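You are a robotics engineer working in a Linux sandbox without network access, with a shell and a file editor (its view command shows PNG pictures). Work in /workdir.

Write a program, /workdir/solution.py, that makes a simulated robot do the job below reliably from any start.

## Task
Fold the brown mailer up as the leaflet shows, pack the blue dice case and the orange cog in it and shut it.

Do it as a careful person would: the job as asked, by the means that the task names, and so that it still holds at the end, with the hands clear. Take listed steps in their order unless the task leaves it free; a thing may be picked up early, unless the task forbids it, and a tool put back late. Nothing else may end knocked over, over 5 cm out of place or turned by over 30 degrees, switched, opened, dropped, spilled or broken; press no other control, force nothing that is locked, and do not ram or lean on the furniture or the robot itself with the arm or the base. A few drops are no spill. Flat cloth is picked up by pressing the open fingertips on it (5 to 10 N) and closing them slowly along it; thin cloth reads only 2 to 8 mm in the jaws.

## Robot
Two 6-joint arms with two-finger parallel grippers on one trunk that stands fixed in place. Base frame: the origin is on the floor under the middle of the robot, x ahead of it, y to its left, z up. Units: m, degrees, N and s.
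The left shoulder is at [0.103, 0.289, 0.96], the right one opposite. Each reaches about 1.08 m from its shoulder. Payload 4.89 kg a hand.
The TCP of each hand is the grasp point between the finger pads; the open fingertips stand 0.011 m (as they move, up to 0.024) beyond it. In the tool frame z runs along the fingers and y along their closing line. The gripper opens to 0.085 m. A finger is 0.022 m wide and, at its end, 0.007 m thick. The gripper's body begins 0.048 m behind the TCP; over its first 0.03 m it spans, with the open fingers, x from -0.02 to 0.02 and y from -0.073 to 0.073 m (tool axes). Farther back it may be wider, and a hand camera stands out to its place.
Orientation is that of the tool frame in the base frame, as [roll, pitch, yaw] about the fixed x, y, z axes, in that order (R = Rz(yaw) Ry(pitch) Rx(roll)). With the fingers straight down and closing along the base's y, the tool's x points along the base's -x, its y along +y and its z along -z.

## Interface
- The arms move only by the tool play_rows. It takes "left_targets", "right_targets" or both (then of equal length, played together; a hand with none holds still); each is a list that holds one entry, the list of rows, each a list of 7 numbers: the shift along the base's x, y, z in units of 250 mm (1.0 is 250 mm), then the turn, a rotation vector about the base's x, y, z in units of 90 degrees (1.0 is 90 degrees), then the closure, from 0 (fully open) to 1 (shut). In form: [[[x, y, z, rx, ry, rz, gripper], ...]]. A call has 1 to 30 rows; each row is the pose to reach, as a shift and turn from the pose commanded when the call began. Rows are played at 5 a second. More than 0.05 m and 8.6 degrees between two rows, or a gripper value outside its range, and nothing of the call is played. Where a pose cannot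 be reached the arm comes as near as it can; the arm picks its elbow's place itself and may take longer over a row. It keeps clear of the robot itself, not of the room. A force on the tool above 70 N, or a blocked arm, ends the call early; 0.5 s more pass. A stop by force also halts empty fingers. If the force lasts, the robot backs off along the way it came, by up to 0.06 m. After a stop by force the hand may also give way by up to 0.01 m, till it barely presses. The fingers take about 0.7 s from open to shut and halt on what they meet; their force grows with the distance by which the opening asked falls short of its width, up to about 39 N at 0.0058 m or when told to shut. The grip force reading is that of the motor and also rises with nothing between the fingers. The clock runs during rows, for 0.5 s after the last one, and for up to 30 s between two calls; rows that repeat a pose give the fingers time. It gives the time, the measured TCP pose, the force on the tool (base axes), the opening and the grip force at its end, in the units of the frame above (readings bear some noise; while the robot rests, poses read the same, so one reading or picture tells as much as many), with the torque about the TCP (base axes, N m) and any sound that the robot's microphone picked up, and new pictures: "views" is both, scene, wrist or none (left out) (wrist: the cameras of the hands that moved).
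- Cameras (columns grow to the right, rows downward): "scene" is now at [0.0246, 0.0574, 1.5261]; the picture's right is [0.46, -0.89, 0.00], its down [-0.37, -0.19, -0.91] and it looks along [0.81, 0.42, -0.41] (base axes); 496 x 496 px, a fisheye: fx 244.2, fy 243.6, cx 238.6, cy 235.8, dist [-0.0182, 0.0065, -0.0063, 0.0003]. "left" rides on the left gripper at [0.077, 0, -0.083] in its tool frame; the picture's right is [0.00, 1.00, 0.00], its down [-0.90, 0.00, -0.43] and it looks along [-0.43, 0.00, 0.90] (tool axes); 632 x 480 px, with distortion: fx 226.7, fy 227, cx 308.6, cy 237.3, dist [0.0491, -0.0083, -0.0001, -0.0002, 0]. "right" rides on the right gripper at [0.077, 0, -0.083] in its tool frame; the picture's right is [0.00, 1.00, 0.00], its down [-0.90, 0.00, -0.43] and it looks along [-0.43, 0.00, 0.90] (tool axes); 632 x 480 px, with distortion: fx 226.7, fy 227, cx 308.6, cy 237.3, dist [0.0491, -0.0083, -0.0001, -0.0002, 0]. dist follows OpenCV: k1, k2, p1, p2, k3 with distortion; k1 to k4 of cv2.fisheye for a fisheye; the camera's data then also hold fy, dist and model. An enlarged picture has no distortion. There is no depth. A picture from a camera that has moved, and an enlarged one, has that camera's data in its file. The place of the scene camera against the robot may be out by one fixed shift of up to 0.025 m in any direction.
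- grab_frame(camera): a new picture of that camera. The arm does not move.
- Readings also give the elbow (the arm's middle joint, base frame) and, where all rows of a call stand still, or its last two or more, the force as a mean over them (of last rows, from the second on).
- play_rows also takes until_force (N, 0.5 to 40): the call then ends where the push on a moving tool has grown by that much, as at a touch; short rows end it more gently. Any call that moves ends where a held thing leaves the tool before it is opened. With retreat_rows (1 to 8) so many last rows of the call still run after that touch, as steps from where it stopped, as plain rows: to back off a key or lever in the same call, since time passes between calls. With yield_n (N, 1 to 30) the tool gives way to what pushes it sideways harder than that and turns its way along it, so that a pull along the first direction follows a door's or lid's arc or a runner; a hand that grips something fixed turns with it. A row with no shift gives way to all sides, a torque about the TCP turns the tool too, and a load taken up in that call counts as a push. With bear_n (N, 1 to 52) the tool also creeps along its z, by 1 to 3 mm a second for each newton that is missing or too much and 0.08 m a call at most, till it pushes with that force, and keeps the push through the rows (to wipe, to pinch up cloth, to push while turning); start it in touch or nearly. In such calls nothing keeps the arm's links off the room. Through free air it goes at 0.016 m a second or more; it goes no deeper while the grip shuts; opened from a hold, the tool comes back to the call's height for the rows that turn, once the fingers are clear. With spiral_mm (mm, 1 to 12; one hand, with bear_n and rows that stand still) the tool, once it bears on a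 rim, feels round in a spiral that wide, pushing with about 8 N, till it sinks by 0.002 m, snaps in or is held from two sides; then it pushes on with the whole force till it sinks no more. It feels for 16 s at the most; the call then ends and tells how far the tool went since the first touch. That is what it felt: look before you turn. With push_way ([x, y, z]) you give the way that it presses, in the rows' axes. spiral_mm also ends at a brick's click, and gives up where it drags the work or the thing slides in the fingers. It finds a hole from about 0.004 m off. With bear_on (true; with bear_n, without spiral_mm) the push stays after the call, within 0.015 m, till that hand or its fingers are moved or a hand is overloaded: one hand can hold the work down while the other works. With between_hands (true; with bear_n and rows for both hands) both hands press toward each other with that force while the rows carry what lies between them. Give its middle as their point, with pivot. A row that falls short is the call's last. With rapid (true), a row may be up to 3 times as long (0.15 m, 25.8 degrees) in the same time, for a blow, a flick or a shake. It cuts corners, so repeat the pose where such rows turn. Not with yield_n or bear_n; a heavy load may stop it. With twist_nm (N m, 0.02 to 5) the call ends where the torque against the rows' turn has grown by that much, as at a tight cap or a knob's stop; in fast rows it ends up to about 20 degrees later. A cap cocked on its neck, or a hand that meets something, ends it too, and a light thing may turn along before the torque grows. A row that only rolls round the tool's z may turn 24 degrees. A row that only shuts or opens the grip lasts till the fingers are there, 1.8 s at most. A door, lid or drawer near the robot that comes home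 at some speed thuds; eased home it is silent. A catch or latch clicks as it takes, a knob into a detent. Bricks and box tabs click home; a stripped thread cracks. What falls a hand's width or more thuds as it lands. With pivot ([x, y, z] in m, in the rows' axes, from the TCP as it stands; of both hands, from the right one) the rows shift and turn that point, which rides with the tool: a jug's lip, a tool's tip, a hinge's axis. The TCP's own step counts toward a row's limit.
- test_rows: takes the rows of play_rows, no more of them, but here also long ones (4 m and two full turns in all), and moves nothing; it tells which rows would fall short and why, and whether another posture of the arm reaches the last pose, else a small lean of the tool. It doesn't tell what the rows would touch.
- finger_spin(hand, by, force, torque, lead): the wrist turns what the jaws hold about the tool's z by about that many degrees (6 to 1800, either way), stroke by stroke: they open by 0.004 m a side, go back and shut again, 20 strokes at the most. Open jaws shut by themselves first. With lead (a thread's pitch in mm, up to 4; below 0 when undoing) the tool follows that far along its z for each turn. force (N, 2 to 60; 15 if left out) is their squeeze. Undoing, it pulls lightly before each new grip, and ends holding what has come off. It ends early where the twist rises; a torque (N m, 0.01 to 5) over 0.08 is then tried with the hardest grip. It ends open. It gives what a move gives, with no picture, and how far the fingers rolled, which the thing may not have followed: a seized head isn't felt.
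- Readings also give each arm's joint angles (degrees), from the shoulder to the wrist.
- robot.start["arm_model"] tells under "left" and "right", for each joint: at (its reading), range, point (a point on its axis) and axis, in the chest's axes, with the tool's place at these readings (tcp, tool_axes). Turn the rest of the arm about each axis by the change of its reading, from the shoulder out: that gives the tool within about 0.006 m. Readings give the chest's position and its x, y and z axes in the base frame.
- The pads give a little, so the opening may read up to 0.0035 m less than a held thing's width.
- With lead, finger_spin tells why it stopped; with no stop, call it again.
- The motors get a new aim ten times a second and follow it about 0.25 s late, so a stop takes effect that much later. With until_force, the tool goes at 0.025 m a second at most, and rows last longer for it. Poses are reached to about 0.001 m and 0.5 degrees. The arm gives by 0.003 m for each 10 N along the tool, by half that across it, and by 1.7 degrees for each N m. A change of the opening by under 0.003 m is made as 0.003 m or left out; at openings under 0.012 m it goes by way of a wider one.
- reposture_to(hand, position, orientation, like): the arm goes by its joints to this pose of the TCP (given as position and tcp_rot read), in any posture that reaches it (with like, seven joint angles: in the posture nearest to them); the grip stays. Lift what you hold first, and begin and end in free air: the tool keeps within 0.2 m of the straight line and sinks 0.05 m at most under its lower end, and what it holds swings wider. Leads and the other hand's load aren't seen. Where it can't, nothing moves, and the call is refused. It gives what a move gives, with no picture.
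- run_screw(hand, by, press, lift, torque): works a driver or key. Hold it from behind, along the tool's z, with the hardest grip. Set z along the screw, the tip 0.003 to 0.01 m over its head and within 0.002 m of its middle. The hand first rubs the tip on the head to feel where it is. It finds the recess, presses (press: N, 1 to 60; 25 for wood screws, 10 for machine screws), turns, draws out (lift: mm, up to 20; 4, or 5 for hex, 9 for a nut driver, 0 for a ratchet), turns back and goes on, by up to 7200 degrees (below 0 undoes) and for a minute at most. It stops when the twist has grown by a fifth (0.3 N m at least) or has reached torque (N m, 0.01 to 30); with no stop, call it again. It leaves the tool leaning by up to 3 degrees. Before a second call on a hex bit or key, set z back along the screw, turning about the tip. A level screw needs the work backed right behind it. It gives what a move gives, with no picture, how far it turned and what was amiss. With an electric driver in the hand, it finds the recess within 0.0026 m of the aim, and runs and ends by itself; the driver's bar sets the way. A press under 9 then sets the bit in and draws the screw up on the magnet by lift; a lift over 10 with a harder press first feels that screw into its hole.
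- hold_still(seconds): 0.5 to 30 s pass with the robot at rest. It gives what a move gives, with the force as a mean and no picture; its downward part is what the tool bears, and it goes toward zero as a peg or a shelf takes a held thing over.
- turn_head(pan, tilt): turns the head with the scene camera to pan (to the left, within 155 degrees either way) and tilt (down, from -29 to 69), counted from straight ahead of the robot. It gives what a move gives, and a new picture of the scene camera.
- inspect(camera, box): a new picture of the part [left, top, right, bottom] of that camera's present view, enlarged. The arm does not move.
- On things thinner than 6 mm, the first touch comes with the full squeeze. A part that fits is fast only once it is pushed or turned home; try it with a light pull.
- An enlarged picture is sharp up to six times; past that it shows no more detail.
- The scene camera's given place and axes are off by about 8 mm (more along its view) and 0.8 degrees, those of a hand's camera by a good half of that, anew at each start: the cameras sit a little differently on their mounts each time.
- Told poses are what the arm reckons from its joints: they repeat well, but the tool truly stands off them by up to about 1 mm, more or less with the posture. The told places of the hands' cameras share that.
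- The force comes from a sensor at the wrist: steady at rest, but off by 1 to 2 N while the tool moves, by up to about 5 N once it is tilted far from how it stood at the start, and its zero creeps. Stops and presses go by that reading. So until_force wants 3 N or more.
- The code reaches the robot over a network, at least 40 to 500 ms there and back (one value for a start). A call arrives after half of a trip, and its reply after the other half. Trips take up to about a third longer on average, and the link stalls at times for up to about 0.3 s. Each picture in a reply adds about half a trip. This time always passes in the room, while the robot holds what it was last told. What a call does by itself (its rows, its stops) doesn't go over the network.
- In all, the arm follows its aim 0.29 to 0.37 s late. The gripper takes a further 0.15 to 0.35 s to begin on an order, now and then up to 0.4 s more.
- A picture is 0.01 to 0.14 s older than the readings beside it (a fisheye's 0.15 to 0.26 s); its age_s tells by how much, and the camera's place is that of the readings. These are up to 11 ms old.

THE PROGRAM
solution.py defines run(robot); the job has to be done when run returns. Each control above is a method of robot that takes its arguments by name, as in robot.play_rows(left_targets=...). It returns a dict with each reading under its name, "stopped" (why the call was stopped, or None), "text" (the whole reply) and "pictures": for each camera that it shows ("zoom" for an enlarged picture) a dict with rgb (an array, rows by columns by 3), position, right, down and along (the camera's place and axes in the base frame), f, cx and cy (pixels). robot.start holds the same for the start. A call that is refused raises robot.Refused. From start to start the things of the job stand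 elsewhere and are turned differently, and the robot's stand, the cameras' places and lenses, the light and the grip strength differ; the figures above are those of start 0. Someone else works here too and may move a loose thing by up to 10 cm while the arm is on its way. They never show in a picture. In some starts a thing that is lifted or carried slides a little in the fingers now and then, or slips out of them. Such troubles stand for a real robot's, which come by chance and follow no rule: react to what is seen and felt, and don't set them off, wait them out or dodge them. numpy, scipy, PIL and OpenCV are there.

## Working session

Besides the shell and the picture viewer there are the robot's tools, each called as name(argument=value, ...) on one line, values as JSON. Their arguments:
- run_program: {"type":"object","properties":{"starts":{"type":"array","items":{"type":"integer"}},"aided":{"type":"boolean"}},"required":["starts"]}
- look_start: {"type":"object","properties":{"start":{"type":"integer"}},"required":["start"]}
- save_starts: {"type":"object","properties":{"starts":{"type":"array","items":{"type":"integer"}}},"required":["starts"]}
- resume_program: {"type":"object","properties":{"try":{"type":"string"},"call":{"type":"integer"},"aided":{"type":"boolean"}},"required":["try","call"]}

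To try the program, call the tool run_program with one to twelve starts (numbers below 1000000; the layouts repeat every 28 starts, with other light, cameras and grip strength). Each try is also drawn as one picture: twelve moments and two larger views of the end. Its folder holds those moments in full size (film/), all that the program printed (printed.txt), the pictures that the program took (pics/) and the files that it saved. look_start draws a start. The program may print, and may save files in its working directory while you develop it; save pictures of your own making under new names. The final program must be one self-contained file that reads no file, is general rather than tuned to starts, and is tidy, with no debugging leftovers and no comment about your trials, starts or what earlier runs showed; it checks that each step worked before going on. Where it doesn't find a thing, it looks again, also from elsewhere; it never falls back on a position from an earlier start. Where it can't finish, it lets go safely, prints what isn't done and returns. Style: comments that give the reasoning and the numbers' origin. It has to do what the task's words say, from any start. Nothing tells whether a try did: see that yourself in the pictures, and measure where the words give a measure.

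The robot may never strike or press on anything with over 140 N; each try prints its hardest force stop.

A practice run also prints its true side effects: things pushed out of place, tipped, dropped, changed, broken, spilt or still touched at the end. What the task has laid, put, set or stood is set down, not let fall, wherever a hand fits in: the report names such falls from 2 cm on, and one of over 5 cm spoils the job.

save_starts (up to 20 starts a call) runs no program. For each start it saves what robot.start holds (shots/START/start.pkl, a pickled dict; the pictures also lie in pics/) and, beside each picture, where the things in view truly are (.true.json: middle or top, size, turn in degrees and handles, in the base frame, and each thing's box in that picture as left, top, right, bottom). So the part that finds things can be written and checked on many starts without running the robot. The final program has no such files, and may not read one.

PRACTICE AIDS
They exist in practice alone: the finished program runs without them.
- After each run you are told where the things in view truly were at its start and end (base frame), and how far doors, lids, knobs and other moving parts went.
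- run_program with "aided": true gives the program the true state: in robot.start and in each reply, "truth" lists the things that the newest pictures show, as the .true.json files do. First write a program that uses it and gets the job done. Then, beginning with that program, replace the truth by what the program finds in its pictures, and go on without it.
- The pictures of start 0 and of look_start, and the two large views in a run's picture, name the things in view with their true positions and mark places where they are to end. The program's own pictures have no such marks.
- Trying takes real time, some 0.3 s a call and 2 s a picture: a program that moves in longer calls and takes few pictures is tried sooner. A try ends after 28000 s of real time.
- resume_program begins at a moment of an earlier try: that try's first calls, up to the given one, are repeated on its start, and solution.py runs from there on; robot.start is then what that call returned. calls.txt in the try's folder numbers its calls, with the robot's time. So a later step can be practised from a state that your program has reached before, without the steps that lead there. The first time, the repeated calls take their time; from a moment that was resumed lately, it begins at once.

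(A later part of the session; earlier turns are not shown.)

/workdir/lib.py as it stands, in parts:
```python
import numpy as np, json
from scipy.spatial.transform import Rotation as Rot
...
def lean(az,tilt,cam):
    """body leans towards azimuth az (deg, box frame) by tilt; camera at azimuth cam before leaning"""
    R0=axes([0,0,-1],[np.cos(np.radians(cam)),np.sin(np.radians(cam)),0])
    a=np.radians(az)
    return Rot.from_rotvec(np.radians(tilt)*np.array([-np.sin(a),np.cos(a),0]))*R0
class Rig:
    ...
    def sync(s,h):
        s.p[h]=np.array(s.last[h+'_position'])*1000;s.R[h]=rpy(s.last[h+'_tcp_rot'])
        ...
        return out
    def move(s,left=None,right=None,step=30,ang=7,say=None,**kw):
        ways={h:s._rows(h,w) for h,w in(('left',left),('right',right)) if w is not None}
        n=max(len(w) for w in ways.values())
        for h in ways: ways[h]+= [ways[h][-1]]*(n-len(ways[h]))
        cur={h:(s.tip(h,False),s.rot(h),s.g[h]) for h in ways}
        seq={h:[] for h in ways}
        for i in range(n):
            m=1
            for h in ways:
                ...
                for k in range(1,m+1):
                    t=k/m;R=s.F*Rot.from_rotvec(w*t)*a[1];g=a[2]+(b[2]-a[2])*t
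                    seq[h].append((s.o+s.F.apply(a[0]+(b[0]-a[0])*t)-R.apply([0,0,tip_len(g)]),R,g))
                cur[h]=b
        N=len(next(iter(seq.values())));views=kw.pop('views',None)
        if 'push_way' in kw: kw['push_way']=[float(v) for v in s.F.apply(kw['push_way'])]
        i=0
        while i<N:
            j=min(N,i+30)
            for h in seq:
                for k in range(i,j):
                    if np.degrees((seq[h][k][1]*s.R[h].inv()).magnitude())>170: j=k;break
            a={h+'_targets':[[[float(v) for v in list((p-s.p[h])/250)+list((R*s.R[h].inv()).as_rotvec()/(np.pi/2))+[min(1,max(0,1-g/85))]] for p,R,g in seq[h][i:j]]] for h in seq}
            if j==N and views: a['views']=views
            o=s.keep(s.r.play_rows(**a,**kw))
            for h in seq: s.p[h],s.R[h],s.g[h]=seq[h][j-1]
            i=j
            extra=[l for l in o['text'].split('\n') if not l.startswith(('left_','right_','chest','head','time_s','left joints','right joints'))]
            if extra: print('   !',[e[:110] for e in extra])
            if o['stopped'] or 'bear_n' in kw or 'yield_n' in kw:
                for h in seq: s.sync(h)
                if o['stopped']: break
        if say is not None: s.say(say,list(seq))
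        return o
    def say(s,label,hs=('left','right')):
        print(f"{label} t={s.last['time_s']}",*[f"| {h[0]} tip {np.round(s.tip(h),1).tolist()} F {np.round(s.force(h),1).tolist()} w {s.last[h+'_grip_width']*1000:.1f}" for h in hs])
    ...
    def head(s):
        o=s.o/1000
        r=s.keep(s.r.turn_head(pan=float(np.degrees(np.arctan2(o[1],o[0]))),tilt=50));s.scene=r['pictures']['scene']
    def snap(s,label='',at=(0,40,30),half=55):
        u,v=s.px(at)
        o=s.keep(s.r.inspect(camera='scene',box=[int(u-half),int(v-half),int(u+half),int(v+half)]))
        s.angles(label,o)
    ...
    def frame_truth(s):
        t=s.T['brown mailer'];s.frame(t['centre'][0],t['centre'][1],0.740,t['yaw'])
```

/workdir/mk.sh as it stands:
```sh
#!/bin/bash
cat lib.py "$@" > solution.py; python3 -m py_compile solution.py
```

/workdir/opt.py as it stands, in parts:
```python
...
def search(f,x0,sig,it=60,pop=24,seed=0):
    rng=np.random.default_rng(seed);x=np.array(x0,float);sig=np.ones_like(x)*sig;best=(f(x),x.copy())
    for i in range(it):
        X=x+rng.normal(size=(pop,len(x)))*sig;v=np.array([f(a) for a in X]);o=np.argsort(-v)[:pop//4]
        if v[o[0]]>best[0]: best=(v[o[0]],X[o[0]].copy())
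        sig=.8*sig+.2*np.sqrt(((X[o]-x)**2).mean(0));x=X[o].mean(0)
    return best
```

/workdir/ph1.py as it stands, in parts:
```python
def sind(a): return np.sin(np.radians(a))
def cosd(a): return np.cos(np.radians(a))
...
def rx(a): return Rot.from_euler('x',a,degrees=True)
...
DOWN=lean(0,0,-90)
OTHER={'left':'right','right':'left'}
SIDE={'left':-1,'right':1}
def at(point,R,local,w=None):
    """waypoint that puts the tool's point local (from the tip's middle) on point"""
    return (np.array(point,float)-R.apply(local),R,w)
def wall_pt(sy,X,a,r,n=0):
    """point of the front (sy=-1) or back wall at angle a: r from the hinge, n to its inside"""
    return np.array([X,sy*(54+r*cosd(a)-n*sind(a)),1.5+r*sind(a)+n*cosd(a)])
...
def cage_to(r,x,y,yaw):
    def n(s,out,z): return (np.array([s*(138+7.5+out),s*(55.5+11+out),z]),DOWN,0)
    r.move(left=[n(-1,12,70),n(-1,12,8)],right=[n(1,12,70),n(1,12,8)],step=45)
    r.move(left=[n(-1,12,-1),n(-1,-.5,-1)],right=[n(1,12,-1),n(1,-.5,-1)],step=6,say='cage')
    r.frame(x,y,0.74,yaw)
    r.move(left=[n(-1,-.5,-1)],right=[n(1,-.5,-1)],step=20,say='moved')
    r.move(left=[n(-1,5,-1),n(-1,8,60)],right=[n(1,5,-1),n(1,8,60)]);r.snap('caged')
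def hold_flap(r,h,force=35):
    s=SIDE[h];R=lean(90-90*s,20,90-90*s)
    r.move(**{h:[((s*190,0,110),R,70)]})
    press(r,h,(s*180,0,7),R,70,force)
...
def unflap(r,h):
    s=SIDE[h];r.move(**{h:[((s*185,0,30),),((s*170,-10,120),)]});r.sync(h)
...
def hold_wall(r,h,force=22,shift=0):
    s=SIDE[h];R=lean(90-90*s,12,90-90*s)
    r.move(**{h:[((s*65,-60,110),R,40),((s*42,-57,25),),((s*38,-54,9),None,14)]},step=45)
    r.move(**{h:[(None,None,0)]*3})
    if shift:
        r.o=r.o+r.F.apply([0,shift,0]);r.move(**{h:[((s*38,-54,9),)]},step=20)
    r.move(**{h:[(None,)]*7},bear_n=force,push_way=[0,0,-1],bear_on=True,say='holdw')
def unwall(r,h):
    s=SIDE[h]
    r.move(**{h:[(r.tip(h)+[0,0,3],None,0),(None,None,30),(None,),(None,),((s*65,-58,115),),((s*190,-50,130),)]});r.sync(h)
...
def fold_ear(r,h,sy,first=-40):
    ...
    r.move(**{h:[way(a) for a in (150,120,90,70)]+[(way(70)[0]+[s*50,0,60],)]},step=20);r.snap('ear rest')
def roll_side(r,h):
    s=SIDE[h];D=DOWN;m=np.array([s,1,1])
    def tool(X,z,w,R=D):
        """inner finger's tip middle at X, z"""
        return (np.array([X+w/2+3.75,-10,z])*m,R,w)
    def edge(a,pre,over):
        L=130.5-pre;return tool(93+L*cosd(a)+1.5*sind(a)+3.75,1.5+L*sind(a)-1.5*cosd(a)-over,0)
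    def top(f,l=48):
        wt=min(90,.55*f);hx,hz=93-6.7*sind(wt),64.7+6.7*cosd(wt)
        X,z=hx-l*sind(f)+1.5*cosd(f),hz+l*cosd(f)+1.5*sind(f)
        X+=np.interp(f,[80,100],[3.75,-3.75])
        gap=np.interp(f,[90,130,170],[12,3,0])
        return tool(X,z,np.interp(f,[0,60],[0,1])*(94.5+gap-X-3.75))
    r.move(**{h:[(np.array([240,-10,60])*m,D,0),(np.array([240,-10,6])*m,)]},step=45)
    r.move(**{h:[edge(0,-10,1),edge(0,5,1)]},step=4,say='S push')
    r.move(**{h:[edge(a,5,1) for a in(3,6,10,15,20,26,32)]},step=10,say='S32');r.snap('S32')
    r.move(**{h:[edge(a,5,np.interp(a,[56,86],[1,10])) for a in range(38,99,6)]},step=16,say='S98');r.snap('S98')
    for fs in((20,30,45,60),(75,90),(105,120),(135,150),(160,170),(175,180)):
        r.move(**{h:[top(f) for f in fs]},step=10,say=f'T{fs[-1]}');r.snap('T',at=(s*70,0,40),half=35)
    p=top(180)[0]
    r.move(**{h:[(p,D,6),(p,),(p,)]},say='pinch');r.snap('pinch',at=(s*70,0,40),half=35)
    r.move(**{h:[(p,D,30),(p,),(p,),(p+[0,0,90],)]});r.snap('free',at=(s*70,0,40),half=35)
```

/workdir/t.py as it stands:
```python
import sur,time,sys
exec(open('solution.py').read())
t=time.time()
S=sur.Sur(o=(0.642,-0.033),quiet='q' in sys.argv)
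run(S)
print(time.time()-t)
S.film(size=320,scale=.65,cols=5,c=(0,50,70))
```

```bash
cd /workdir; head -60 runs/013_start5/printed.txt; ls runs/013_start5/pics | head -50
```

```text
cage t=6.1 | l tip [-145.1, -66.6, -0.8] F [-1.6, -1.2, -0.2] w 0.0 | r tip [146.0, 66.7, -0.6] F [4.3, 2.4, 2.4] w 0.0
moved t=8.4 | l tip [-145.1, -66.7, -0.7] F [-2.6, -0.2, 0.0] w 0.0 | r tip [145.7, 66.2, -0.5] F [2.1, 2.8, 2.0] w 0.0
  # caged  [([-0.0, -1.0, 2.0], -90.0, 0)]
hold t=18.6 | l tip [-34.8, 38.0, 10.0] F [-0.3, -7.7, 29.9] w 0.0
F30 t=23.0 | r tip [27.0, -114.0, 12.6] F [4.7, -10.2, -2.3] w 0.0
  # F30 BW=5 FW=15 LOW=1 ROW=1 [([0.0, 2.0, 6.0], -89.0, 5)]
F140 t=26.5 | r tip [24.9, -28.1, 31.6] F [-1.3, -3.2, 1.6] w 0.0
  # F140 FW=134 LFE=-0 RFE=-0 [([1.0, 3.0, 1.0], -89.0, 0)]
Ftop t=28.7 | r tip [24.8, -19.5, 20.8] F [3.5, -12.7, 19.1] w 0.0
  # Ftop FW=153 LFE=-46 RFE=-46 [([1.0, 3.0, 1.0], -89.0, 0)]
  # F rest FW=81 LFE=-26 RFE=-26 [([0.0, 2.0, 2.0], -89.0, 0)]
hold t=42.4 | l tip [-35.1, -4.4, 2.6] F [-2.9, -5.4, 23.8] w 0.0
B push t=47.8 | r tip [21.7, 290.9, 1.0] F [2.1, 14.4, 0.1] w 0.0
B20 t=50.9 | r tip [21.9, 275.6, 76.6] F [2.0, 7.1, 1.4] w 0.0
  # B20 BW=9 FW=81 LFE=-26 L=13 RFE=-26 TF=6 [([0.0, 1.0, 1.0], -89.0, 0)]
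B62 t=54.5 | r tip [20.2, 169.0, 193.1] F [0.9, 0.9, -0.1] w 0.0
  # B62 FW=81 LFE=-26 L=3 RFE=-26 [([0.0, 1.0, 1.0], -89.0, 0)]
  # B rel FW=81 LFE=-26 L=3 RFE=-26 [([0.0, 1.0, 1.0], -89.0, 0)]
hold t=67.6 | l tip [-179.6, 0.9, 3.0] F [2.7, -3.5, 32.2] w 76.3
B135 t=75.0 | r tip [30.9, -74.2, 148.7] F [0.6, 1.2, 0.1] w 0.0
  # B135 FW=81 LFE=-26 RFE=-26 [([-1.0, 1.0, 2.0], -89.0, 0)]
Bdown t=77.5 | r tip [0.5, 36.8, 40.5] F [0.7, -0.8, 0.1] w 0.0
  # Bdown FW=81 LFE=-26 L=2 RFE=-26 [([-1.0, 1.0, 2.0], -89.0, 0)]
Btop t=80.1 | r tip [0.6, 15.3, 14.4] F [0.6, -0.9, 0.1] w 0.0
  # Btop FW=81 LFE=-26 L=2 RFE=-26 [([-1.0, 1.0, 2.0], -89.0, 0)]
  # B rest FW=81 LFE=-26 L=2 [([-1.0, 1.0, 2.0], -89.0, 0)]
   ! ['stopped in row 3 (left hand): the held thing left the tool; the commanded pose is now the measured one']
holdw t=100.1 | l tip [-38.8, -53.9, 9.4] F [-2.4, -4.4, 21.3] w 2.8
ear90 t=109.5 | r tip [101.9, 23.3, 17.2] F [0.9, 1.3, -2.7] w 0.0
  # ear90 FW=90 LFE=-26 RFE=-26 [([-1.0, 0.0, 2.0], -89.0, 0)]
ear180 t=112.9 | r tip [59.4, 40.3, 15.0] F [1.1, 0.6, -2.8] w 0.0
  # ear180 FW=90 LFE=-26 L=2 RFE=-26 [([-1.0, 0.0, 2.0], -89.0, 0)]
  # ear rest FW=90 LFE=-26 RFE=-26 [([-1.0, 0.0, 2.0], -89.0, 0)]
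ear90 t=124.4 | r tip [102.0, -20.0, 32.3] F [2.0, 1.2, -1.9] w 0.0
  # ear90 FW=90 LFE=-26 RFE=89 [([-1.0, 0.0, 2.0], -89.0, 0)]
ear180 t=126.8 | r tip [60.1, -34.0, 32.8] F [1.7, 1.2, -1.4] w 0.0
  # ear180 FW=90 LFE=-26 RFE=168 [([-1.0, 0.0, 2.0], -89.0, 0)]
  # ear rest FW=90 LFE=-26 RFE=88 [([-1.0, 0.0, 2.0], -89.0, 0)]
holdw t=139.1 | r tip [38.3, -53.1, 8.6] F [2.6, -5.9, 23.5] w 2.8
ear90 t=156.0 | l tip [-101.5, 22.7, 16.7] F [0.2, 1.4, 1.3] w 0.0
  # ear90 FW=90 LFE=-26 RFE=88 [([-1.0, 1.0, 2.0], -89.0, 0)]
ear180 t=159.4 | l tip [-58.5, 39.0, 14.3] F [-1.7, 1.2, 0.3] w 0.0
  # ear180 FW=90 LFE=-26 RFE=88 [([-1.0, 1.0, 2.0], -89.0, 0)]
  # ear rest FW=90 LFE=-26 RFE=88 [([-1.0, 1.0, 2.0], -89.0, 0)]
ear90 t=170.6 | l tip [-101.6, -20.9, 32.1] F [-1.4, -0.3, -0.1] w 0.0
  # ear90 FW=90 LFE=93 RFE=88 [([-1.0, 2.0, 2.0], -89.0, 0)]
ear180 t=173.0 | l tip [-59.3, -34.5, 32.3] F [-1.4, 2.1, 0.2] w 0.0
  # ear180 FW=90 LFE=172 RFE=88 [([-1.0, 2.0, 2.0], -89.0, 0)]
  # ear rest FW=90 LFE=90 RFE=88 [([-1.0, 2.0, 2.0], -89.0, 0)]
S push t=180.0 | l tip [-231.2, -9.2, -1.0] F [-16.6, 2.9, 3.8] w 0.0
S32 t=183.1 | l tip [-207.3, -9.4, 64.5] F [-0.1, 0.0, 0.0] w 0.0
  # S32 FW=90 LFE=90 LIW=-2 LWT=3 RFE=88 [([0.0, 2.0, 2.0], -89.0, 0)]
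S98 t=186.5 | l tip [-84.0, -10.5, 114.9] F [0.0, 1.0, 0.1] w 0.0
  # S98 FW=90 LFE=90 LIW=-2 LWT=3 RFE=88 [([0.0, 2.0, 2.0], -89.0, 0)]
T60 t=188.8 | l tip [-81.2, -9.9, 95.0] F [0.3, 0.7, 1.0] w 50.4
  # T FW=90 LFE=90 LIW=-2 LWT=3 RFE=88 [([0.0, 2.0, 2.0], -89.0, 0)]
T90 t=190.8 | l tip [-74.2, -10.3, 69.4] F [-0.4, 0.8, -0.1] w 62.6
  # T FW=90 LFE=90 LIW=-2 LWT=3 RFE=88 [([0.0, 2.0, 2.0], -89.0, 0)]
T120 t=193.5 | l tip [-71.5, -9.8, 43.6] F [-0.9, 1.2, 0.2] w 54.9
  # T FW=90 LFE=90 LIW=-2 LWT=3 RFE=88 [([0.0, 2.0, 2.0], -89.0, 0)]
000_left.json
000_left.png
000_right.json
000_right.png
000_scene.json
000_scene.png
001_scene.json
001_scene.png
007_zoom.json
007_zoom.png
015_zoom.json
015_zoom.png
018_zoom.json
018_zoom.png
020_zoom.json
020_zoom.png
024_zoom.json
024_zoom.png
034_zoom.json
034_zoom.png
036_zoom.json
036_zoom.png
039_zoom.json
039_zoom.png
048_zoom.json
048_zoom.png
051_zoom.json
051_zoom.png
053_zoom.json
053_zoom.png
056_zoom.json
056_zoom.png
068_zoom.json
068_zoom.png
071_zoom.json
071_zoom.png
073_zoom.json
073_zoom.png
077_zoom.json
077_zoom.png
079_zoom.json
079_zoom.png
082_zoom.json
082_zoom.png
092_zoom.json
092_zoom.png
095_zoom.json
095_zoom.png
097_zoom.json
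097_zoom.png
```

View /workdir/runs/013_start5/film.png

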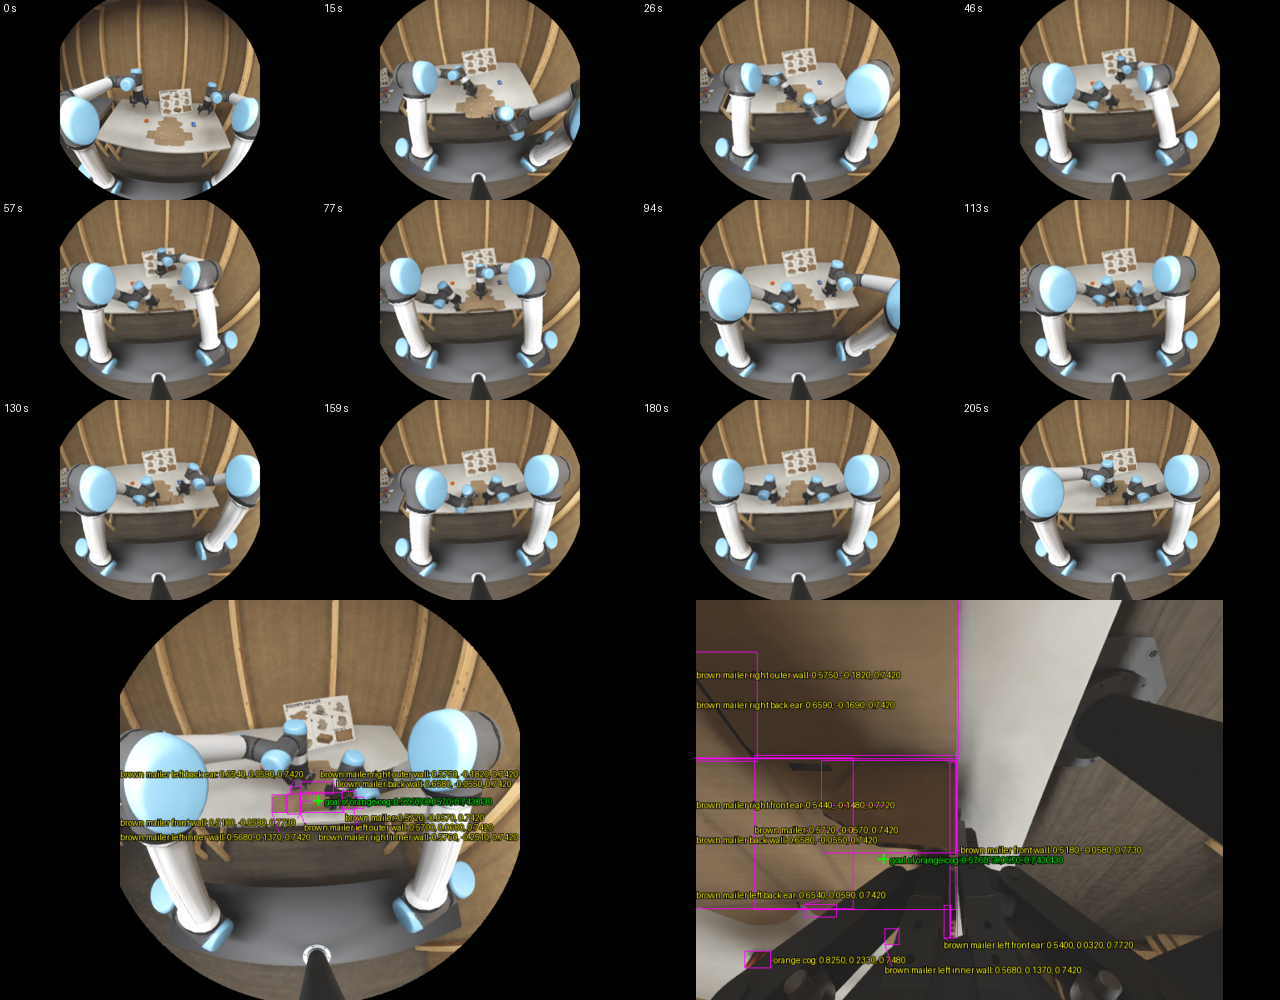

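```bash
cd /workdir
python3 - <<'E'
s=open('lib.py').read()
s=s.replace("""            if o['stopped'] or 'bear_n' in kw or 'yield_n' in kw:
                for h in seq: s.sync(h)
                if o['stopped']: break
""","""            if o['stopped'] or 'bear_n' in kw or 'yield_n' in kw:
                for h in seq: s.sync(h)
                if o['stopped'] and 'held thing' in o['text'] and not carry:
                    i=i0+int(re.search(r'stopped in row (\\d+)',o['text']).group(1))-1
                elif o['stopped']: break
""")
s=s.replace("            j=min(N,i+30)\n","            j=min(N,i+30);i0=i\n").replace("step=30,ang=7,say=None,**kw","step=30,ang=7,say=None,carry=False,**kw").replace("import numpy as np, json","import numpy as np, json, re")
open('lib.py','w').write(s)
s=open('ph1.py').read()
s=s[:s.index('def roll_side')]
s+='''
def seesaw_back(r,top=165):
    R=lean(180,10,180)
    def push(z): return at((-25,-100,z),R,(11,-7.5,0),0)
    def side(a,X=60):
        return (wall_pt(1,np.interp(a,[100,130],[X,30]),a,195,-13),lean(0,np.interp(a,[80,125],[60,0]),-90),0)
    def face(a,rad,back=0,X=0): return at(wall_pt(1,X,a,rad,-1.5),rx(-back)*DOWN,(11,0,0))
    r.move(left=[push(60),push(8)],right=[((200,200,110),lean(0,35,-90),0),((130,245,42),lean(0,60,-90))],step=45)
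    r.move(left=[push(-9)],step=3,say='seesaw');r.snap('seesaw')
    r.move(right=[((60,245,38),)],step=20,say='under')
    r.move(left=[push(0),push(8)],step=4,say='let go');r.snap('let go')
    r.move(left=[push(50)])
    hold_flap(r,'left');r.snap('held')
    r.move(right=[side(a) for a in range(25,136,10)],step=35,say='B135');r.snap('B135')
    r.move(right=[face(133,170,8,20),face(130,120,20),face(124,52,25)],step=35,say='Bdown');r.snap('Bdown')
    r.move(right=[face(a,52,np.interp(a,[130,150],[25,10])) for a in range(135,top+1,6)],step=6,say='Btop');r.snap('Btop')
    r.move(right=[face(145,52,15),face(124,52,25),face(126,120,20),face(126,205)]+[face(a,205) for a in range(120,69,-10)]+[(face(70,205)[0]+[0,10,60],)],step=35);r.snap('B rest')
    r.move(right=[((200,100,260),),((200,-30,150),)],step=45)
def fold_front(r,top=165):
    X=25;R=rx(25)*DOWN
    def way(a,pre=0):
        if a<=65: return at(wall_pt(-1,X,a,63,-1.5)+[0,pre,0],R,(-11,0,-np.interp(a,[0,65],[28,15])))
        return at(wall_pt(-1,X,a,50,-1.5),R,(-11,0,0))
    r.move(right=[((X+60,-150,70),R,0),(way(0,-12)[0]+[0,0,40],),way(0,-12)],step=45)
    r.move(right=[way(0,3)]+[way(a,3) for a in range(5,31,5)],step=6,say='F30');r.snap('F30')
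    r.move(right=[way(a,max(0,(60-a)/10)) for a in range(40,141,10)],step=12,say='F140');r.snap('F140')
    r.move(right=[way(a) for a in range(147,top+1,6)],step=6,say='Ftop');r.snap('Ftop')
    r.move(right=[way(a) for a in range(150,69,-20)]+[(way(70)[0]+[30,-20,70],)],step=20);r.snap('F rest')
def roll_side(r,h):
    s=SIDE[h];D=DOWN;m=np.array([s,1,1]);o=OTHER[h]
    def tool(X,z,w,R=D):
        """inner finger's tip middle at X, z"""
        return (np.array([X+w/2+3.75,-10,z])*m,R,w)
    def under(a,Y=-10):
        R=lean(90-90*s,np.interp(a,[50,98],[45,0]),-90)
        rad=np.interp(a,[12,45],[112,116]);n=np.interp(a,[12,45],[10,1.5])
        return at(np.array([93+rad*cosd(a)+n*sind(a),Y,1.5+rad*sind(a)-n*cosd(a)])*m,R,(0,7.5*s,0),0)
    def top(f,l=48):
        wt=min(90,.55*f);hx,hz=93-6.7*sind(wt),64.7+6.7*cosd(wt)
        X,z=hx-l*sind(f)+1.5*cosd(f),hz+l*cosd(f)+1.5*sind(f)
        X+=np.interp(f,[80,100],[3.75,-3.75])
        gap=np.interp(f,[90,130,170],[12,3,0])
        return tool(X,z,np.interp(f,[0,60],[0,1])*(94.5+gap-X-3.75))
    p,R,_=under(12,-36)
    r.move(**{h:[(np.array([250,-36,70])*m,R,0),(np.array([245,-36,9])*m,)]},step=45)
    r.move(**{o:[((-s*38,-54,12),),((-s*38,-54,9+38),)]},step=10,say='lifted',carry=True);r.snap('lifted')
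    r.move(**{h:[(np.array([212,-36,9])*m,)]},step=15,say='under')
    r.move(**{o:[((-s*38,-54,9),)],h:[under(14,-36)]},step=8,say='lowered',carry=True)
    r.move(**{o:[(None,)]*7},bear_n=22,push_way=[0,0,-1],bear_on=True,say='holdw');r.snap('lowered')
    r.move(**{h:[under(a,np.interp(a,[30,70],[-36,-10])) for a in range(20,99,6)]},step=16,say='S98');r.snap('S98')
    for fs in((20,30,45,60),(75,90),(105,120),(135,150),(160,170),(175,180)):
        r.move(**{h:[top(f) for f in fs]},step=10,say=f'T{fs[-1]}');r.snap('T',at=(s*70,0,40),half=35)
    p=top(180)[0]
    r.move(**{h:[(p,D,6),(p,),(p,)]},say='pinch');r.snap('pinch',at=(s*70,0,40),half=35)
    r.move(**{h:[(p,D,30),(p,),(p,),(p+[0,0,90],)]});r.snap('free',at=(s*70,0,40),half=35)
'''
open('ph1.py','w').write(s)
E
cat > e3.py <<'E'
def run(robot):
    r=Rig(robot);r.frame_truth();r.head()
    cage_to(r,0.447+0.057,-0.06,-90);seesaw_back(r);fold_front(r);unflap(r,'left')
    r.frame_truth();hold_wall(r,'left',shift=60);fold_ear(r,'right',1);fold_ear(r,'right',-1)
    hold_wall(r,'right');unwall(r,'left');fold_ear(r,'left',1);fold_ear(r,'left',-1)
    roll_side(r,'left')
E
./mk.sh ph1.py e3.py; python3 t.py | cut -c1-210 | sed 's/np.float64//' | grep -v '^ *~ *$' | awk 'NR<48 || NR>98'
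```

```text
      ~ LFE/l.pad-:1 RBE/r.pad+:1 l.pad+/table:4 l.pad-/table:6 r.pad+/table:6 r.pad-/table:4
cage t=4.1 | l tip [-145.5, -66.5, 0.0] F [-1.2, -1.3, 2.6] w -0.1 | r tip [145.5, 66.5, 0.0] F [1.2, 1.3, 2.6] w -0.1
      ~ LFE/l.pad-:3 LOW/l.pad+:0 LOW/l.pad-:2 RBE/r.pad+:4 ROW/r.pad+:3 ROW/r.pad-:1 l.pad+/table:8 l.pad-/table:15 r.pad+/table:19 r.pad-/table:9
moved t=6.2 | l tip [-145.6, -65.8, -0.0] F [-1.6, 0.5, 2.6] w -0.1 | r tip [145.5, 66.8, 0.0] F [1.2, 2.1, 2.6] w -0.1
      ~ l.pad+/table:6 l.pad-/table:4 r.pad-/table:10
  # caged  [([-0.0, 0.0, 2.0], (-90.1), 0.0)]
      ~ FW/l.pad+:3
seesaw t=13.1 | l tip [-14.2, -92.5, -6.2] F [0.0, -0.1, 2.4] w -0.0
  # seesaw BW=-1 FW=-3 L=-1 [([-0.0, -3.0, 20.0], (-90.1), 19.1)]
      ~ FW/l.pad+:2
under t=14.4 | r tip [60.0, 245.0, 38.0] F [0.0, 0.0, 0.0] w -0.0
      ~ FW/l.pad+:3
let go t=15.9 | l tip [-14.2, -92.5, 9.9] F [0.0, 0.0, 0.0] w 0.0
  # let go BW=1 L=1 [([-0.0, -1.0, 13.0], (-90.1), 11.4)]
      ~ LIW/l.pad+:1 TF/r.fin+:1
      ~ LIW/l.pad+:18 LIW/l.pad-:18 TF/r.fin+:1
hold t=21.7 | l tip [-179.9, 0.0, 6.5] F [0.5, -0.0, 34.6] w 70.0
  # held BW=4 LIW=4 LOW=3 LWT=4 L=3 TF=1 [([-2.0, -3.0, 29.0], (-90.9), 11.4)]
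      ~ L/r.pad+:4 L/r.pad-:3 LBE/LOW:2 LIW/l.pad+:21 LIW/l.pad-:22 TF/r.fin+:2 TF/r.pad+:3 TF/r.pad-:2
B135 t=25.6 | r tip [30.1, -74.4, 149.0] F [-0.3, 1.0, 0.9] w 0.0
  # B135 BW=125 LIW=1 LWT=-1 L=8 TF=2 [([1.0, -10.0, 2.0], (-92.9), 0.1)]
      ~ BW/r.pad+:4 L/r.pad+:10 LIW/l.pad+:18 LIW/l.pad-:18 TF/r.pad+:3
Bdown t=27.3 | r tip [0.1, 37.4, 42.0] F [0.2, 3.2, 3.1] w -0.0
  # Bdown BW=112 LWT=-1 [([1.0, -10.0, 2.0], (-92.9), 0.0)]
      ~ BW/r.pad+:31 BW/r.pad-:6 LBE/LOW:22 LBE/floor:200 LIW/l.pad+:18 LIW/l.pad-:18 RBE/ROW:22 RBE/floor:200
Btop t=29.2 | r tip [-0.5, 19.9, 28.4] F [-0.7, 13.2, 36.2] w 0.0
  # Btop BW=142 LBE=-13 LIW=1 LWT=-1 RBE=-13 [([1.0, -10.0, 1.0], (-92.9), 0.0)]
      ~ BW/r.pad+:27 BW/r.pad-:1 L/r.pad+:7 LBE/LOW:13 LBE/floor:145 LIW/l.pad+:18 LIW/l.pad-:18 RBE/ROW:13 RBE/floor:145 TF/r.pad+:2
  # B rest BW=73 LBE=-1 LIW=1 LWT=-1 RBE=-1 [([1.0, -12.0, 2.0], (-93.4), 0.0)]
      ~ LIW/l.pad+:18 LIW/l.pad-:18
      ~ FW/r.pad-:5 LIW/l.pad+:18 LIW/l.pad-:21
      ~ FW/r.pad-:6 LIW/l.pad+:18 LIW/l.pad-:22
F30 t=41.8 | r tip [25.0, -107.0, 7.1] F [0.0, 0.0, 0.0] w -0.0
  # F30 BW=73 FW=-14 LBE=-1 LIW=1 LWT=-1 RBE=-1 [([1.0, -9.0, 2.0], (-92.6), 0.0)]
      ~ LIW/l.pad+:18 LIW/l.pad-:18
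F140 t=44.5 | r tip [25.0, -26.6, 30.1] F [0.0, 0.0, 0.0] w -0.0
  # F140 BW=73 FW=-14 LBE=-1 LIW=1 LWT=-1 RBE=-1 [([0.0, -9.0, 2.0], (-92.6), 0.0)]
      ~ LIW/l.pad+:18 LIW/l.pad-:18
Ftop t=46.0 | r tip [25.0, -16.1, 11.2] F [0.0, 0.0, 0.0] w -0.0
  # Ftop BW=73 FW=-14 LBE=-1 LIW=1 LWT=-1 RBE=-1 [([0.0, -9.0, 2.0], (-92.6), 0.0)]
      ~ LIW/l.pad+:18 LIW/l.pad-:18
  # F rest BW=73 FW=-14 LBE=-1 LIW=1 LWT=-1 RBE=-1 [([0.0, -9.0, 2.0], (-92.6), 0.0)]
      ~ LIW/l.pad+:10 LIW/l.pad-:10
      ~ floor/l.pad+:11 floor/l.pad-:11
holdw t=55.6 | l tip [-38.0, -54.0, 5.2] F [0.2, -0.0, 22.0] w -0.0
      ~ floor/l.pad+:11 floor/l.pad-:11
      ~ RBE/r.fin+:1 RBE/r.fol+:21 floor/l.pad+:11 floor/l.pad-:12
      ~ floor/r.pad+:14 floor/r.pad-:11
S98 t=127.1 | l tip [-85.8, -10.0, 116.6] F [0.0, 0.0, 0.0] w -0.0
  # S98 BW=74 FW=-1 LBE=82 LLW=56 RBE=37 [([20.0, -46.0, 2.0], (-103.4), 0.1)]
      ~ floor/r.pad+:14 floor/r.pad-:11
T60 t=128.6 | l tip [-81.3, -10.0, 95.6] F [0.0, 0.0, 0.0] w 50.5
  # T BW=74 LBE=82 LLW=56 RBE=37 [([20.0, -46.0, 2.0], (-103.4), 0.1)]
      ~ floor/r.pad+:14 floor/r.pad-:10
T90 t=129.9 | l tip [-75.1, -10.0, 70.6] F [0.0, 0.0, 0.0] w 62.8
  # T BW=74 LBE=82 LLW=56 RBE=37 [([20.0, -46.0, 2.0], (-103.4), 0.1)]
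      ~ floor/r.pad+:14 floor/r.pad-:10
T120 t=131.2 | l tip [-72.2, -10.0, 44.7] F [0.0, 0.0, 0.0] w 55.2
  # T BW=74 LBE=82 LLW=56 RBE=37 [([20.0, -46.0, 2.0], (-103.4), 0.1)]
      ~ LLW/l.base:10 floor/r.pad+:14 floor/r.pad-:11
T150 t=132.3 | l tip [-78.9, -9.7, 28.8] F [-1.1, 0.1, 10.5] w 34.9
  # T BW=70 LBE=82 LLW=48 L=10 RBE=37 [([20.0, -46.0, 2.0], (-103.4), 0.1)]
      ~ LBE/l.pad-:1 LLW/l.base:11 floor/r.pad+:14 floor/r.pad-:12
T170 t=133.2 | l tip [-85.3, -10.2, 17.7] F [0.5, -0.5, 0.1] w 18.1
  # T BW=68 LBE=63 LLW=55 L=4 RBE=37 [([20.0, -46.0, 2.0], (-103.4), 0.1)]
      ~ LBE/l.pad+:2 LBE/l.pad-:4 LLW/l.base:1 floor/r.pad+:15 floor/r.pad-:11
T180 t=134.1 | l tip [-89.3, -10.2, 16.8] F [1.0, -0.5, 0.3] w 9.8
  # T BW=69 LBE=53 LLW=53 L=4 RBE=37 [([20.0, -46.0, 2.0], (-103.4), 0.1)]
      ~ LBE/l.pad+:15 LBE/l.pad-:16 floor/r.pad+:14 floor/r.pad-:10
pinch t=135.2 | l tip [-89.5, -11.3, 17.3] F [0.3, -3.4, 1.5] w 7.8
  # pinch BW=69 LBE=54 LLW=54 L=5 RBE=37 [([20.0, -46.0, 2.0], (-103.5), 0.1)]
      ~ LBE/l.pad-:3 LLW/l.base:0 floor/r.pad+:14 floor/r.pad-:10
  # free BW=74 FW=-1 LBE=82 LLW=56 L=5 RBE=37 [([20.0, -46.0, 2.0], (-103.5), 0.1)]
24.586200714111328
```

```bash
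cd /workdir; python3 - <<'E'
s=open('ph1.py').read()
s=s.replace("""    R=lean(180,10,180)
    def push(z)""","""    R=lean(180,20,180)
    def push(z)""")
s=s.replace("r.move(left=[push(-9)],step=3","r.move(left=[push(-6.5)],step=3")
s=s.replace("""    r.move(left=[push(50)])
    hold_flap(r,'left');r.snap('held')
    r.move(right=[side(a) for a in range(25,136,10)]""","""    r.move(left=[push(25),((-35,-12,35),)],step=35)
    r.move(left=[((-35,-12,8),)],step=10)
    r.move(left=[(None,)]*6,bear_n=25,push_way=[0,0,-1],bear_on=True,say='hold');r.snap('held')
    r.move(right=[side(a) for a in range(20,81,10)],step=35,say='B80');r.snap('B80')
    r.move(right=[side(a) for a in range(70,29,-10)],step=35);r.snap('B rel')
    r.move(left=[((-35,-12,25),),((-80,-5,70),)]);r.sync('left')
    hold_flap(r,'left');r.snap('held')
    r.move(right=[side(a) for a in range(45,136,10)]""")
s=s.replace("r.move(**{h:[((s*190,0,110),R,70)]})","r.move(**{h:[((s*190,0,60),R,70)]})")
open('ph1.py','w').write(s)
E
./mk.sh ph1.py e3.py; python3 t.py | cut -c1-210 | sed 's/np.float64//' | grep -v '^ *~ *$' | awk 'NR>5'
```

```text
  # caged  [([-0.0, 0.0, 2.0], (-90.1), 0.0)]
      ~ FW/l.pad+:3
seesaw t=13.1 | l tip [-14.7, -92.4, -1.8] F [0.0, 0.1, 2.5] w 0.0
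  # seesaw BW=-1 FW=-3 L=-1 [([-0.0, -2.0, 16.0], (-90.1), 14.3)]
      ~ FW/l.pad+:2
under t=14.4 | r tip [60.0, 245.0, 38.0] F [0.0, 0.0, 0.0] w -0.0
      ~ FW/l.pad+:2
let go t=15.7 | l tip [-14.7, -92.5, 11.8] F [0.0, 0.0, 0.0] w 0.0
  # let go BW=1 L=1 [([-0.0, -1.0, 13.0], (-90.1), 11.4)]
      ~ TF/r.fin+:1 floor/l.pad+:6
      ~ TF/r.fin+:2 floor/l.pad+:12 floor/l.pad-:13
hold t=19.8 | l tip [-35.2, -11.1, 6.7] F [-0.5, 2.4, 24.8] w 0.1
  # held BW=13 L=9 TF=2 [([-0.0, 1.0, 2.0], (-89.7), 0.1)]
      ~ TF/r.fin+:3 TF/r.pad+:2 floor/l.pad+:12 floor/l.pad-:13
B80 t=21.7 | r tip [60.1, 101.1, 191.1] F [0.2, 1.2, -0.5] w -0.0
  # B80 BW=74 L=9 TF=3 [([-0.0, 1.0, 2.0], (-89.7), 0.1)]
      ~ TF/r.fin+:1 TF/r.pad+:2 floor/l.pad+:12 floor/l.pad-:14
  # B rel BW=34 [([-0.0, 1.0, 1.0], (-89.7), 0.0)]
      ~ floor/l.pad+:5 floor/l.pad-:8
      ~ LIW/l.pad+:18 LIW/l.pad-:18
hold t=28.4 | l tip [-180.0, -0.0, 6.4] F [0.1, -0.0, 34.4] w 70.0
  # held BW=34 LIW=1 LWT=-1 [([-0.0, 1.0, 2.0], (-89.7), 0.0)]
      ~ LBE/LOW:1 LBE/floor:1 LIW/l.pad+:22 LIW/l.pad-:18 RBE/floor:1 TF/r.fin+:1 TF/r.pad+:2 TF/r.pad-:2
B135 t=31.9 | r tip [29.9, -74.5, 149.1] F [-0.1, 0.4, 1.4] w 0.0
  # B135 BW=127 LIW=1 LWT=-1 L=9 TF=2 [([-0.0, -2.0, 2.0], (-90.5), 0.1)]
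      ~ BW/r.pad+:5 L/r.pad+:7 L/r.pad-:1 LBE/floor:1 LIW/l.pad+:19 LIW/l.pad-:23 RBE/floor:1 TF/r.pad+:3
Bdown t=33.6 | r tip [-0.0, 37.3, 42.2] F [0.0, 3.0, 3.7] w -0.0
  # Bdown BW=120 LWT=-1 [([-0.0, -2.0, 1.0], (-90.6), 0.0)]
      ~ BW/r.pad+:22 BW/r.pad-:21 LBE/LOW:22 LBE/floor:293 LIW/l.pad+:18 LIW/l.pad-:18 RBE/ROW:22 RBE/floor:293
Btop t=35.5 | r tip [-0.2, 15.8, 20.1] F [-0.4, 2.5, 14.5] w 0.0
  # Btop BW=158 LBE=-81 LIW=1 LWT=-1 L=1 RBE=-81 [([-0.0, -2.0, 1.0], (-90.6), 0.0)]
      ~ BW/r.pad+:8 BW/r.pad-:4 L/r.pad+:6 LBE/floor:56 LIW/l.pad+:19 LIW/l.pad-:18 RBE/floor:56 TF/r.pad+:2
  # B rest BW=83 LBE=-40 LIW=1 LWT=-1 RBE=-40 [([-0.0, -3.0, 2.0], (-90.8), 0.1)]
      ~ LIW/l.pad+:18 LIW/l.pad-:18
      ~ FW/r.pad+:1 FW/r.pad-:3 LIW/l.pad+:18 LIW/l.pad-:18
      ~ FW/r.pad+:8 FW/r.pad-:5 LIW/l.pad+:18 LIW/l.pad-:22
F30 t=48.1 | r tip [25.8, -108.0, 6.9] F [2.1, -2.4, -0.5] w -0.1
  # F30 BW=83 FW=-3 LBE=-40 LIW=5 LOW=3 LWT=5 RBE=-41 [([-4.0, 8.0, 33.0], (-87.7), 12.6)]
      ~ FW/r.pad+:16 LIW/l.pad+:22 LIW/l.pad-:22 LLW/l.cpl+:2
F140 t=50.8 | r tip [28.0, -28.7, 30.5] F [8.1, -5.9, 1.1] w -0.5
  # F140 BW=83 FW=-1 LBE=-40 LIW=10 LOW=7 LWT=9 RBE=-41 [([-28.0, 74.0, 63.0], (-68.4), 25.5)]
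      ~ FW/r.pad+:13 LIW/l.pad+:18 LIW/l.pad-:20
Ftop t=52.3 | r tip [28.2, -18.1, 11.5] F [8.5, -5.4, 0.5] w -0.6
  # Ftop BW=84 FW=-2 LBE=-40 LIW=8 LOW=5 LWT=7 RBE=-41 [([-27.0, 83.0, 50.0], (-66.0), 19.9)]
      ~ FW/r.pad+:6 LIW/l.pad+:20 LIW/l.pad-:21
  # F rest BW=83 FW=-2 LBE=-40 LIW=1 LOW=-2 LWT=1 RBE=-40 [([-19.0, 86.0, 3.0], (-66.1), 0.1)]
      ~ LIW/l.pad+:11 LIW/l.pad-:10
      ~ L/l.cpl+:1 floor/l.pad+:11 floor/l.pad-:14
holdw t=62.1 | l tip [-38.0, -54.1, 5.2] F [0.3, -0.4, 21.8] w -0.0
      ~ L/l.cpl+:2 floor/l.pad+:11 floor/l.pad-:14 right near stretched right unreachable
      ~ L/l.cpl+:2 RBE/r.fin+:8 RBE/r.fol+:18 floor/l.pad+:11 floor/l.pad-:13 right near stretched right unreachable
ear90 t=71.7 | r tip [109.3, 23.7, 20.5] F [19.2, 3.9, 8.6] w -0.7
  # ear90 BW=81 LBE=-41 L=-2 RBE=-1 [([-1.0, -60.0, 2.0], (-66.2), 0.1)]
      ~ L/l.cpl+:9 RBE/r.fin+:26 RBE/r.fol+:41 RBE/r.spr+:1 floor/l.pad+:14 floor/l.pad-:22 right near stretched right unreachable
ear180 t=74.4 | r tip [67.9, 32.3, 27.3] F [22.7, -17.2, 31.9] w -1.1
  # ear180 BW=83 LBE=-93 L=-7 RBE=94 [([-19.0, -46.0, 2.0], (-50.8), 0.1)]
      ~ L/l.cpl+:10 RBE/r.fin+:21 RBE/r.fol+:35 floor/l.pad+:12 floor/l.pad-:21 right unreachable
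  # ear rest BW=82 LBE=-47 L=-7 RBE=48 [([-19.0, -46.0, 2.0], (-50.7), 0.0)]
      ~ floor/l.pad+:12 floor/l.pad-:11 right unreachable
      ~ floor/l.pad+:11 floor/l.pad-:11 right unreachable
ear90 t=83.7 | r tip [101.5, -21.0, 33.0] F [0.0, 0.0, 0.0] w -0.0
  # ear90 BW=83 LBE=-47 L=-7 RBE=48 [([-18.0, -46.0, 2.0], (-50.7), 0.0)]
      ~ floor/l.pad+:11 floor/l.pad-:11 right unreachable
ear180 t=85.4 | r tip [59.6, -35.1, 33.0] F [0.0, 0.0, 0.0] w -0.0
  # ear180 BW=83 LBE=-47 L=-7 RBE=48 [([-18.0, -46.0, 2.0], (-50.7), 0.0)]
      ~ floor/l.pad+:11 floor/l.pad-:11 right unreachable
  # ear rest BW=83 LBE=-47 L=-7 RBE=48 [([-18.0, -46.0, 2.0], (-50.7), 0.0)]
      ~ floor/l.pad+:11 floor/l.pad-:11 right unreachable
      ~ floor/l.pad+:11 floor/l.pad-:11 right unreachable
      ~ floor/l.pad+:11 floor/l.pad-:11 floor/r.pad+:11 floor/r.pad-:11 right unreachable
holdw t=94.2 | r tip [38.0, -54.0, 5.2] F [-0.2, 0.0, 22.0] w 0.0
      ~ floor/l.pad+:10 floor/l.pad-:10 floor/r.pad+:11 floor/r.pad-:11
      ~ floor/r.pad+:11 floor/r.pad-:12
      ~ floor/r.pad+:10 floor/r.pad-:12
      ~ LBE/l.cpl-:6 LBE/l.fol-:1 LLW/l.cpl-:5 RBE/ROW:16 floor/r.pad+:10 floor/r.pad-:12
ear90 t=108.2 | l tip [-104.3, 24.3, 19.1] F [-6.8, 5.8, 4.7] w 0.0
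  # ear90 BW=94 LBE=-19 LLW=24 L=1 RBE=48 [([-18.0, -46.0, 2.0], (-50.7), 0.1)]
      ~ BW/l.cpl-:17 L/r.cpl-:3 L/r.drv-:9 LBE/l.cpl-:19 LBE/l.spr-:6 LLW/l.cpl-:65 RBE/ROW:39 TF/r.base:2 floor/r.pad+:30 floor/r.pad-:15
   ! ['force above 70 N']
ear180 t=110.1 | l tip [-100.8, 26.8, 23.5] F [-24.0, 0.5, 2.3] w 0.0
  # ear180 BW=92 LBE=-29 LLW=56 L=9 RBE=47 RFE=2 ROW=2 [([13.0, -49.0, 5.0], (-48.8), 2.2)]
      ~ L/r.cpl-:7 L/r.drv-:7 LBE/l.cpl-:16 LBE/l.spr-:5 LLW/l.cpl-:54 RBE/ROW:32 floor/r.pad+:32 floor/r.pad-:8
   ! ['force above 70 N']
  # ear rest BW=92 LBE=-25 LLW=60 L=9 RBE=47 RFE=3 ROW=3 [([17.0, -48.0, 6.0], (-49.7), 2.5)]
      ~ L/r.cpl-:12 L/r.drv-:8 LBE/l.cpl-:7 LBE/l.fin-:6 LBE/l.fol-:8 LBE/l.pad-:4 LBE/l.spr-:2 LLW/l.cpl-:25 LLW/l.fol-:8 LLW/l.palm:10 RBE/ROW:32 TF/r.base:2 floor/r.pad+:26 floor/r.pad-:33
      ~ LLW/l.cpl-:4 LLW/l.palm:8 floor/r.pad+:13 floor/r.pad-:12
ear90 t=115.7 | l tip [-93.6, -21.9, 34.7] F [-2.5, -1.0, 7.4] w 0.0
  # ear90 BW=36 LBE=-4 LLW=113 L=45 RBE=48 [([13.0, -48.0, 2.0], (-49.0), 0.0)]
      ~ LLW/l.palm:7 floor/r.pad+:13 floor/r.pad-:10
ear180 t=117.4 | l tip [-51.2, -36.2, 32.1] F [-0.8, -1.3, 0.7] w 0.0
  # ear180 BW=53 LBE=-7 LLW=104 L=17 RBE=48 [([13.0, -48.0, 1.0], (-49.1), 0.0)]
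      ~ LLW/l.cpl-:2 LLW/l.fol-:1 LLW/l.palm:2 LLW/l.spr-:3 floor/r.pad+:13 floor/r.pad-:10
  # ear rest BW=85 LBE=-31 LLW=71 L=22 RBE=48 [([13.0, -48.0, 1.0], (-49.3), 0.0)]
      ~ floor/r.pad+:12 floor/r.pad-:10
      ~ floor/r.pad+:10 floor/r.pad-:8 right unreachable
lifted t=122.9 | r tip [38.0, -54.0, 38.6] F [0.0, -0.0, -0.0] w -0.0
  # lifted BW=84 FW=-5 LBE=-31 LLW=71 L=22 RBE=48 [([13.0, -48.0, 3.0], (-49.2), 1.7)]
under t=124.0 | l tip [-202.9, -36.7, 7.0] F [0.0, 0.0, 0.0] w -0.0
      ~ floor/r.pad+:7 floor/r.pad-:6 right unreachable
lowered t=125.5 | l tip [-200.4, -36.7, 12.1] F [0.0, 0.0, 0.0] w -0.0 | r tip [38.0, -54.1, 5.2] F [-0.1, -0.2, 12.2] w 0.0
      ~ floor/r.pad+:11 floor/r.pad-:11 right unreachable
holdw t=127.4 | r tip [38.0, -54.1, 5.2] F [-0.1, -0.2, 22.0] w 0.0
  # lowered BW=85 LBE=-31 LLW=71 L=22 RBE=48 [([13.0, -48.0, 1.0], (-49.2), 0.0)]
      ~ floor/r.pad+:11 floor/r.pad-:11
S98 t=130.7 | l tip [-77.2, -10.7, 115.6] F [0.0, 0.0, 0.0] w -0.0
  # S98 BW=85 LBE=-31 LLW=71 L=22 RBE=48 [([13.0, -48.0, 1.0], (-49.2), 0.0)]
      ~ L/l.pad-:16 L/r.cpl-:1 L/r.drv-:12 TF/r.base:1 floor/r.pad+:22 floor/r.pad-:11
T60 t=132.2 | l tip [-74.4, -6.6, 99.8] F [-5.7, 10.5, 13.2] w 50.0
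  # T BW=90 LBE=-31 LLW=71 L=17 RBE=48 TF=-3 [([13.0, -48.0, 1.0], (-49.2), 0.0)]
      ~ L/l.pad-:32 L/r.cpl-:16 L/r.drv-:13 RBE/ROW:5 TF/l.stalk:10 TF/r.base:1 floor/r.pad+:32 floor/r.pad-:8
T90 t=133.5 | l tip [-72.6, -2.8, 81.3] F [-19.4, 20.2, 30.5] w 62.0
  # T BW=94 LBE=-31 LLW=71 L=12 RBE=48 TF=3 [([13.0, -48.0, 1.0], (-49.2), 0.0)]
      ~ BW/l.pad-:46 L/l.pad-:41 L/r.cpl-:14 L/r.drv-:12 RBE/ROW:35 TF/l.stalk:30 TF/r.base:0 floor/r.pad+:32 floor/r.pad-:3
   ! ['force above 70 N']
T120 t=134.8 | l tip [-74.7, 2.4, 61.7] F [-9.8, 3.9, 0.9] w 55.2
  # T BW=91 LBE=-31 LLW=71 L=15 RBE=48 TF=-3 [([13.0, -49.0, 2.0], (-48.8), 0.2)]
      ~ BW/l.pad-:22 L/l.fol-:18 L/l.spr-:27 L/r.cpl-:12 L/r.drv-:14 LLW/l.cam:44 RBE/ROW:2 TF/l.stalk:10 TF/r.base:3 floor/r.pad+:29 floor/r.pad-:8
T150 t=136.3 | l tip [-73.9, -3.0, 46.2] F [1.9, 24.1, 56.5] w 35.5
  # T BW=93 LBE=-31 LLW=72 L=12 RBE=48 [([13.0, -49.0, 2.0], (-48.8), 0.1)]
      ~ BW/l.pad-:9 L/l.fol-:5 L/l.spr-:45 L/r.cpl-:8 L/r.drv-:12 LLW/l.cam:49 RBE/ROW:2 TF/l.stalk:5 floor/r.pad+:26 floor/r.pad-:6
   ! ['force above 70 N']
T170 t=137.2 | l tip [-77.0, -2.1, 45.4] F [-0.5, 6.5, 5.0] w 17.9
  # T BW=92 LBE=-31 LLW=68 L=15 RBE=48 TF=-3 [([13.0, -49.0, 1.0], (-48.8), 0.0)]
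      ~ L/l.fol-:12 L/l.spr-:29 L/r.cpl-:1 L/r.drv-:13 LLW/l.cam:53 TF/r.base:1 floor/r.pad+:23 floor/r.pad-:11
   ! ['force above 70 N']
T180 t=138.4 | l tip [-79.6, -2.3, 44.8] F [0.9, 5.6, 5.3] w 13.8
  # T BW=92 LBE=-31 LLW=58 L=14 RBE=48 TF=-2 [([13.0, -49.0, 1.0], (-48.7), 0.0)]
      ~ L/l.fol-:15 L/l.spr-:24 L/r.drv-:12 LLW/l.cam:52 TF/r.base:1 floor/r.pad+:19 floor/r.pad-:14
   ! ['force above 70 N']
pinch t=139.3 | l tip [-83.6, -3.9, 43.6] F [0.7, 4.3, 4.9] w 5.9
  # pinch BW=91 LBE=-31 LLW=54 L=14 RBE=48 TF=-2 [([13.0, -49.0, 1.0], (-48.7), 0.0)]
      ~ BW/l.pad-:9 L/l.fol-:30 L/r.drv-:16 LBE/l.pad+:2 LLW/l.cam:38 TF/r.base:2 floor/r.pad+:25 floor/r.pad-:14
   ! ['force above 70 N']
  # free BW=92 LBE=-31 LLW=36 L=14 RBE=48 TF=-1 [([13.0, -49.0, 1.0], (-48.6), 0.0)]
33.690656423568726
```

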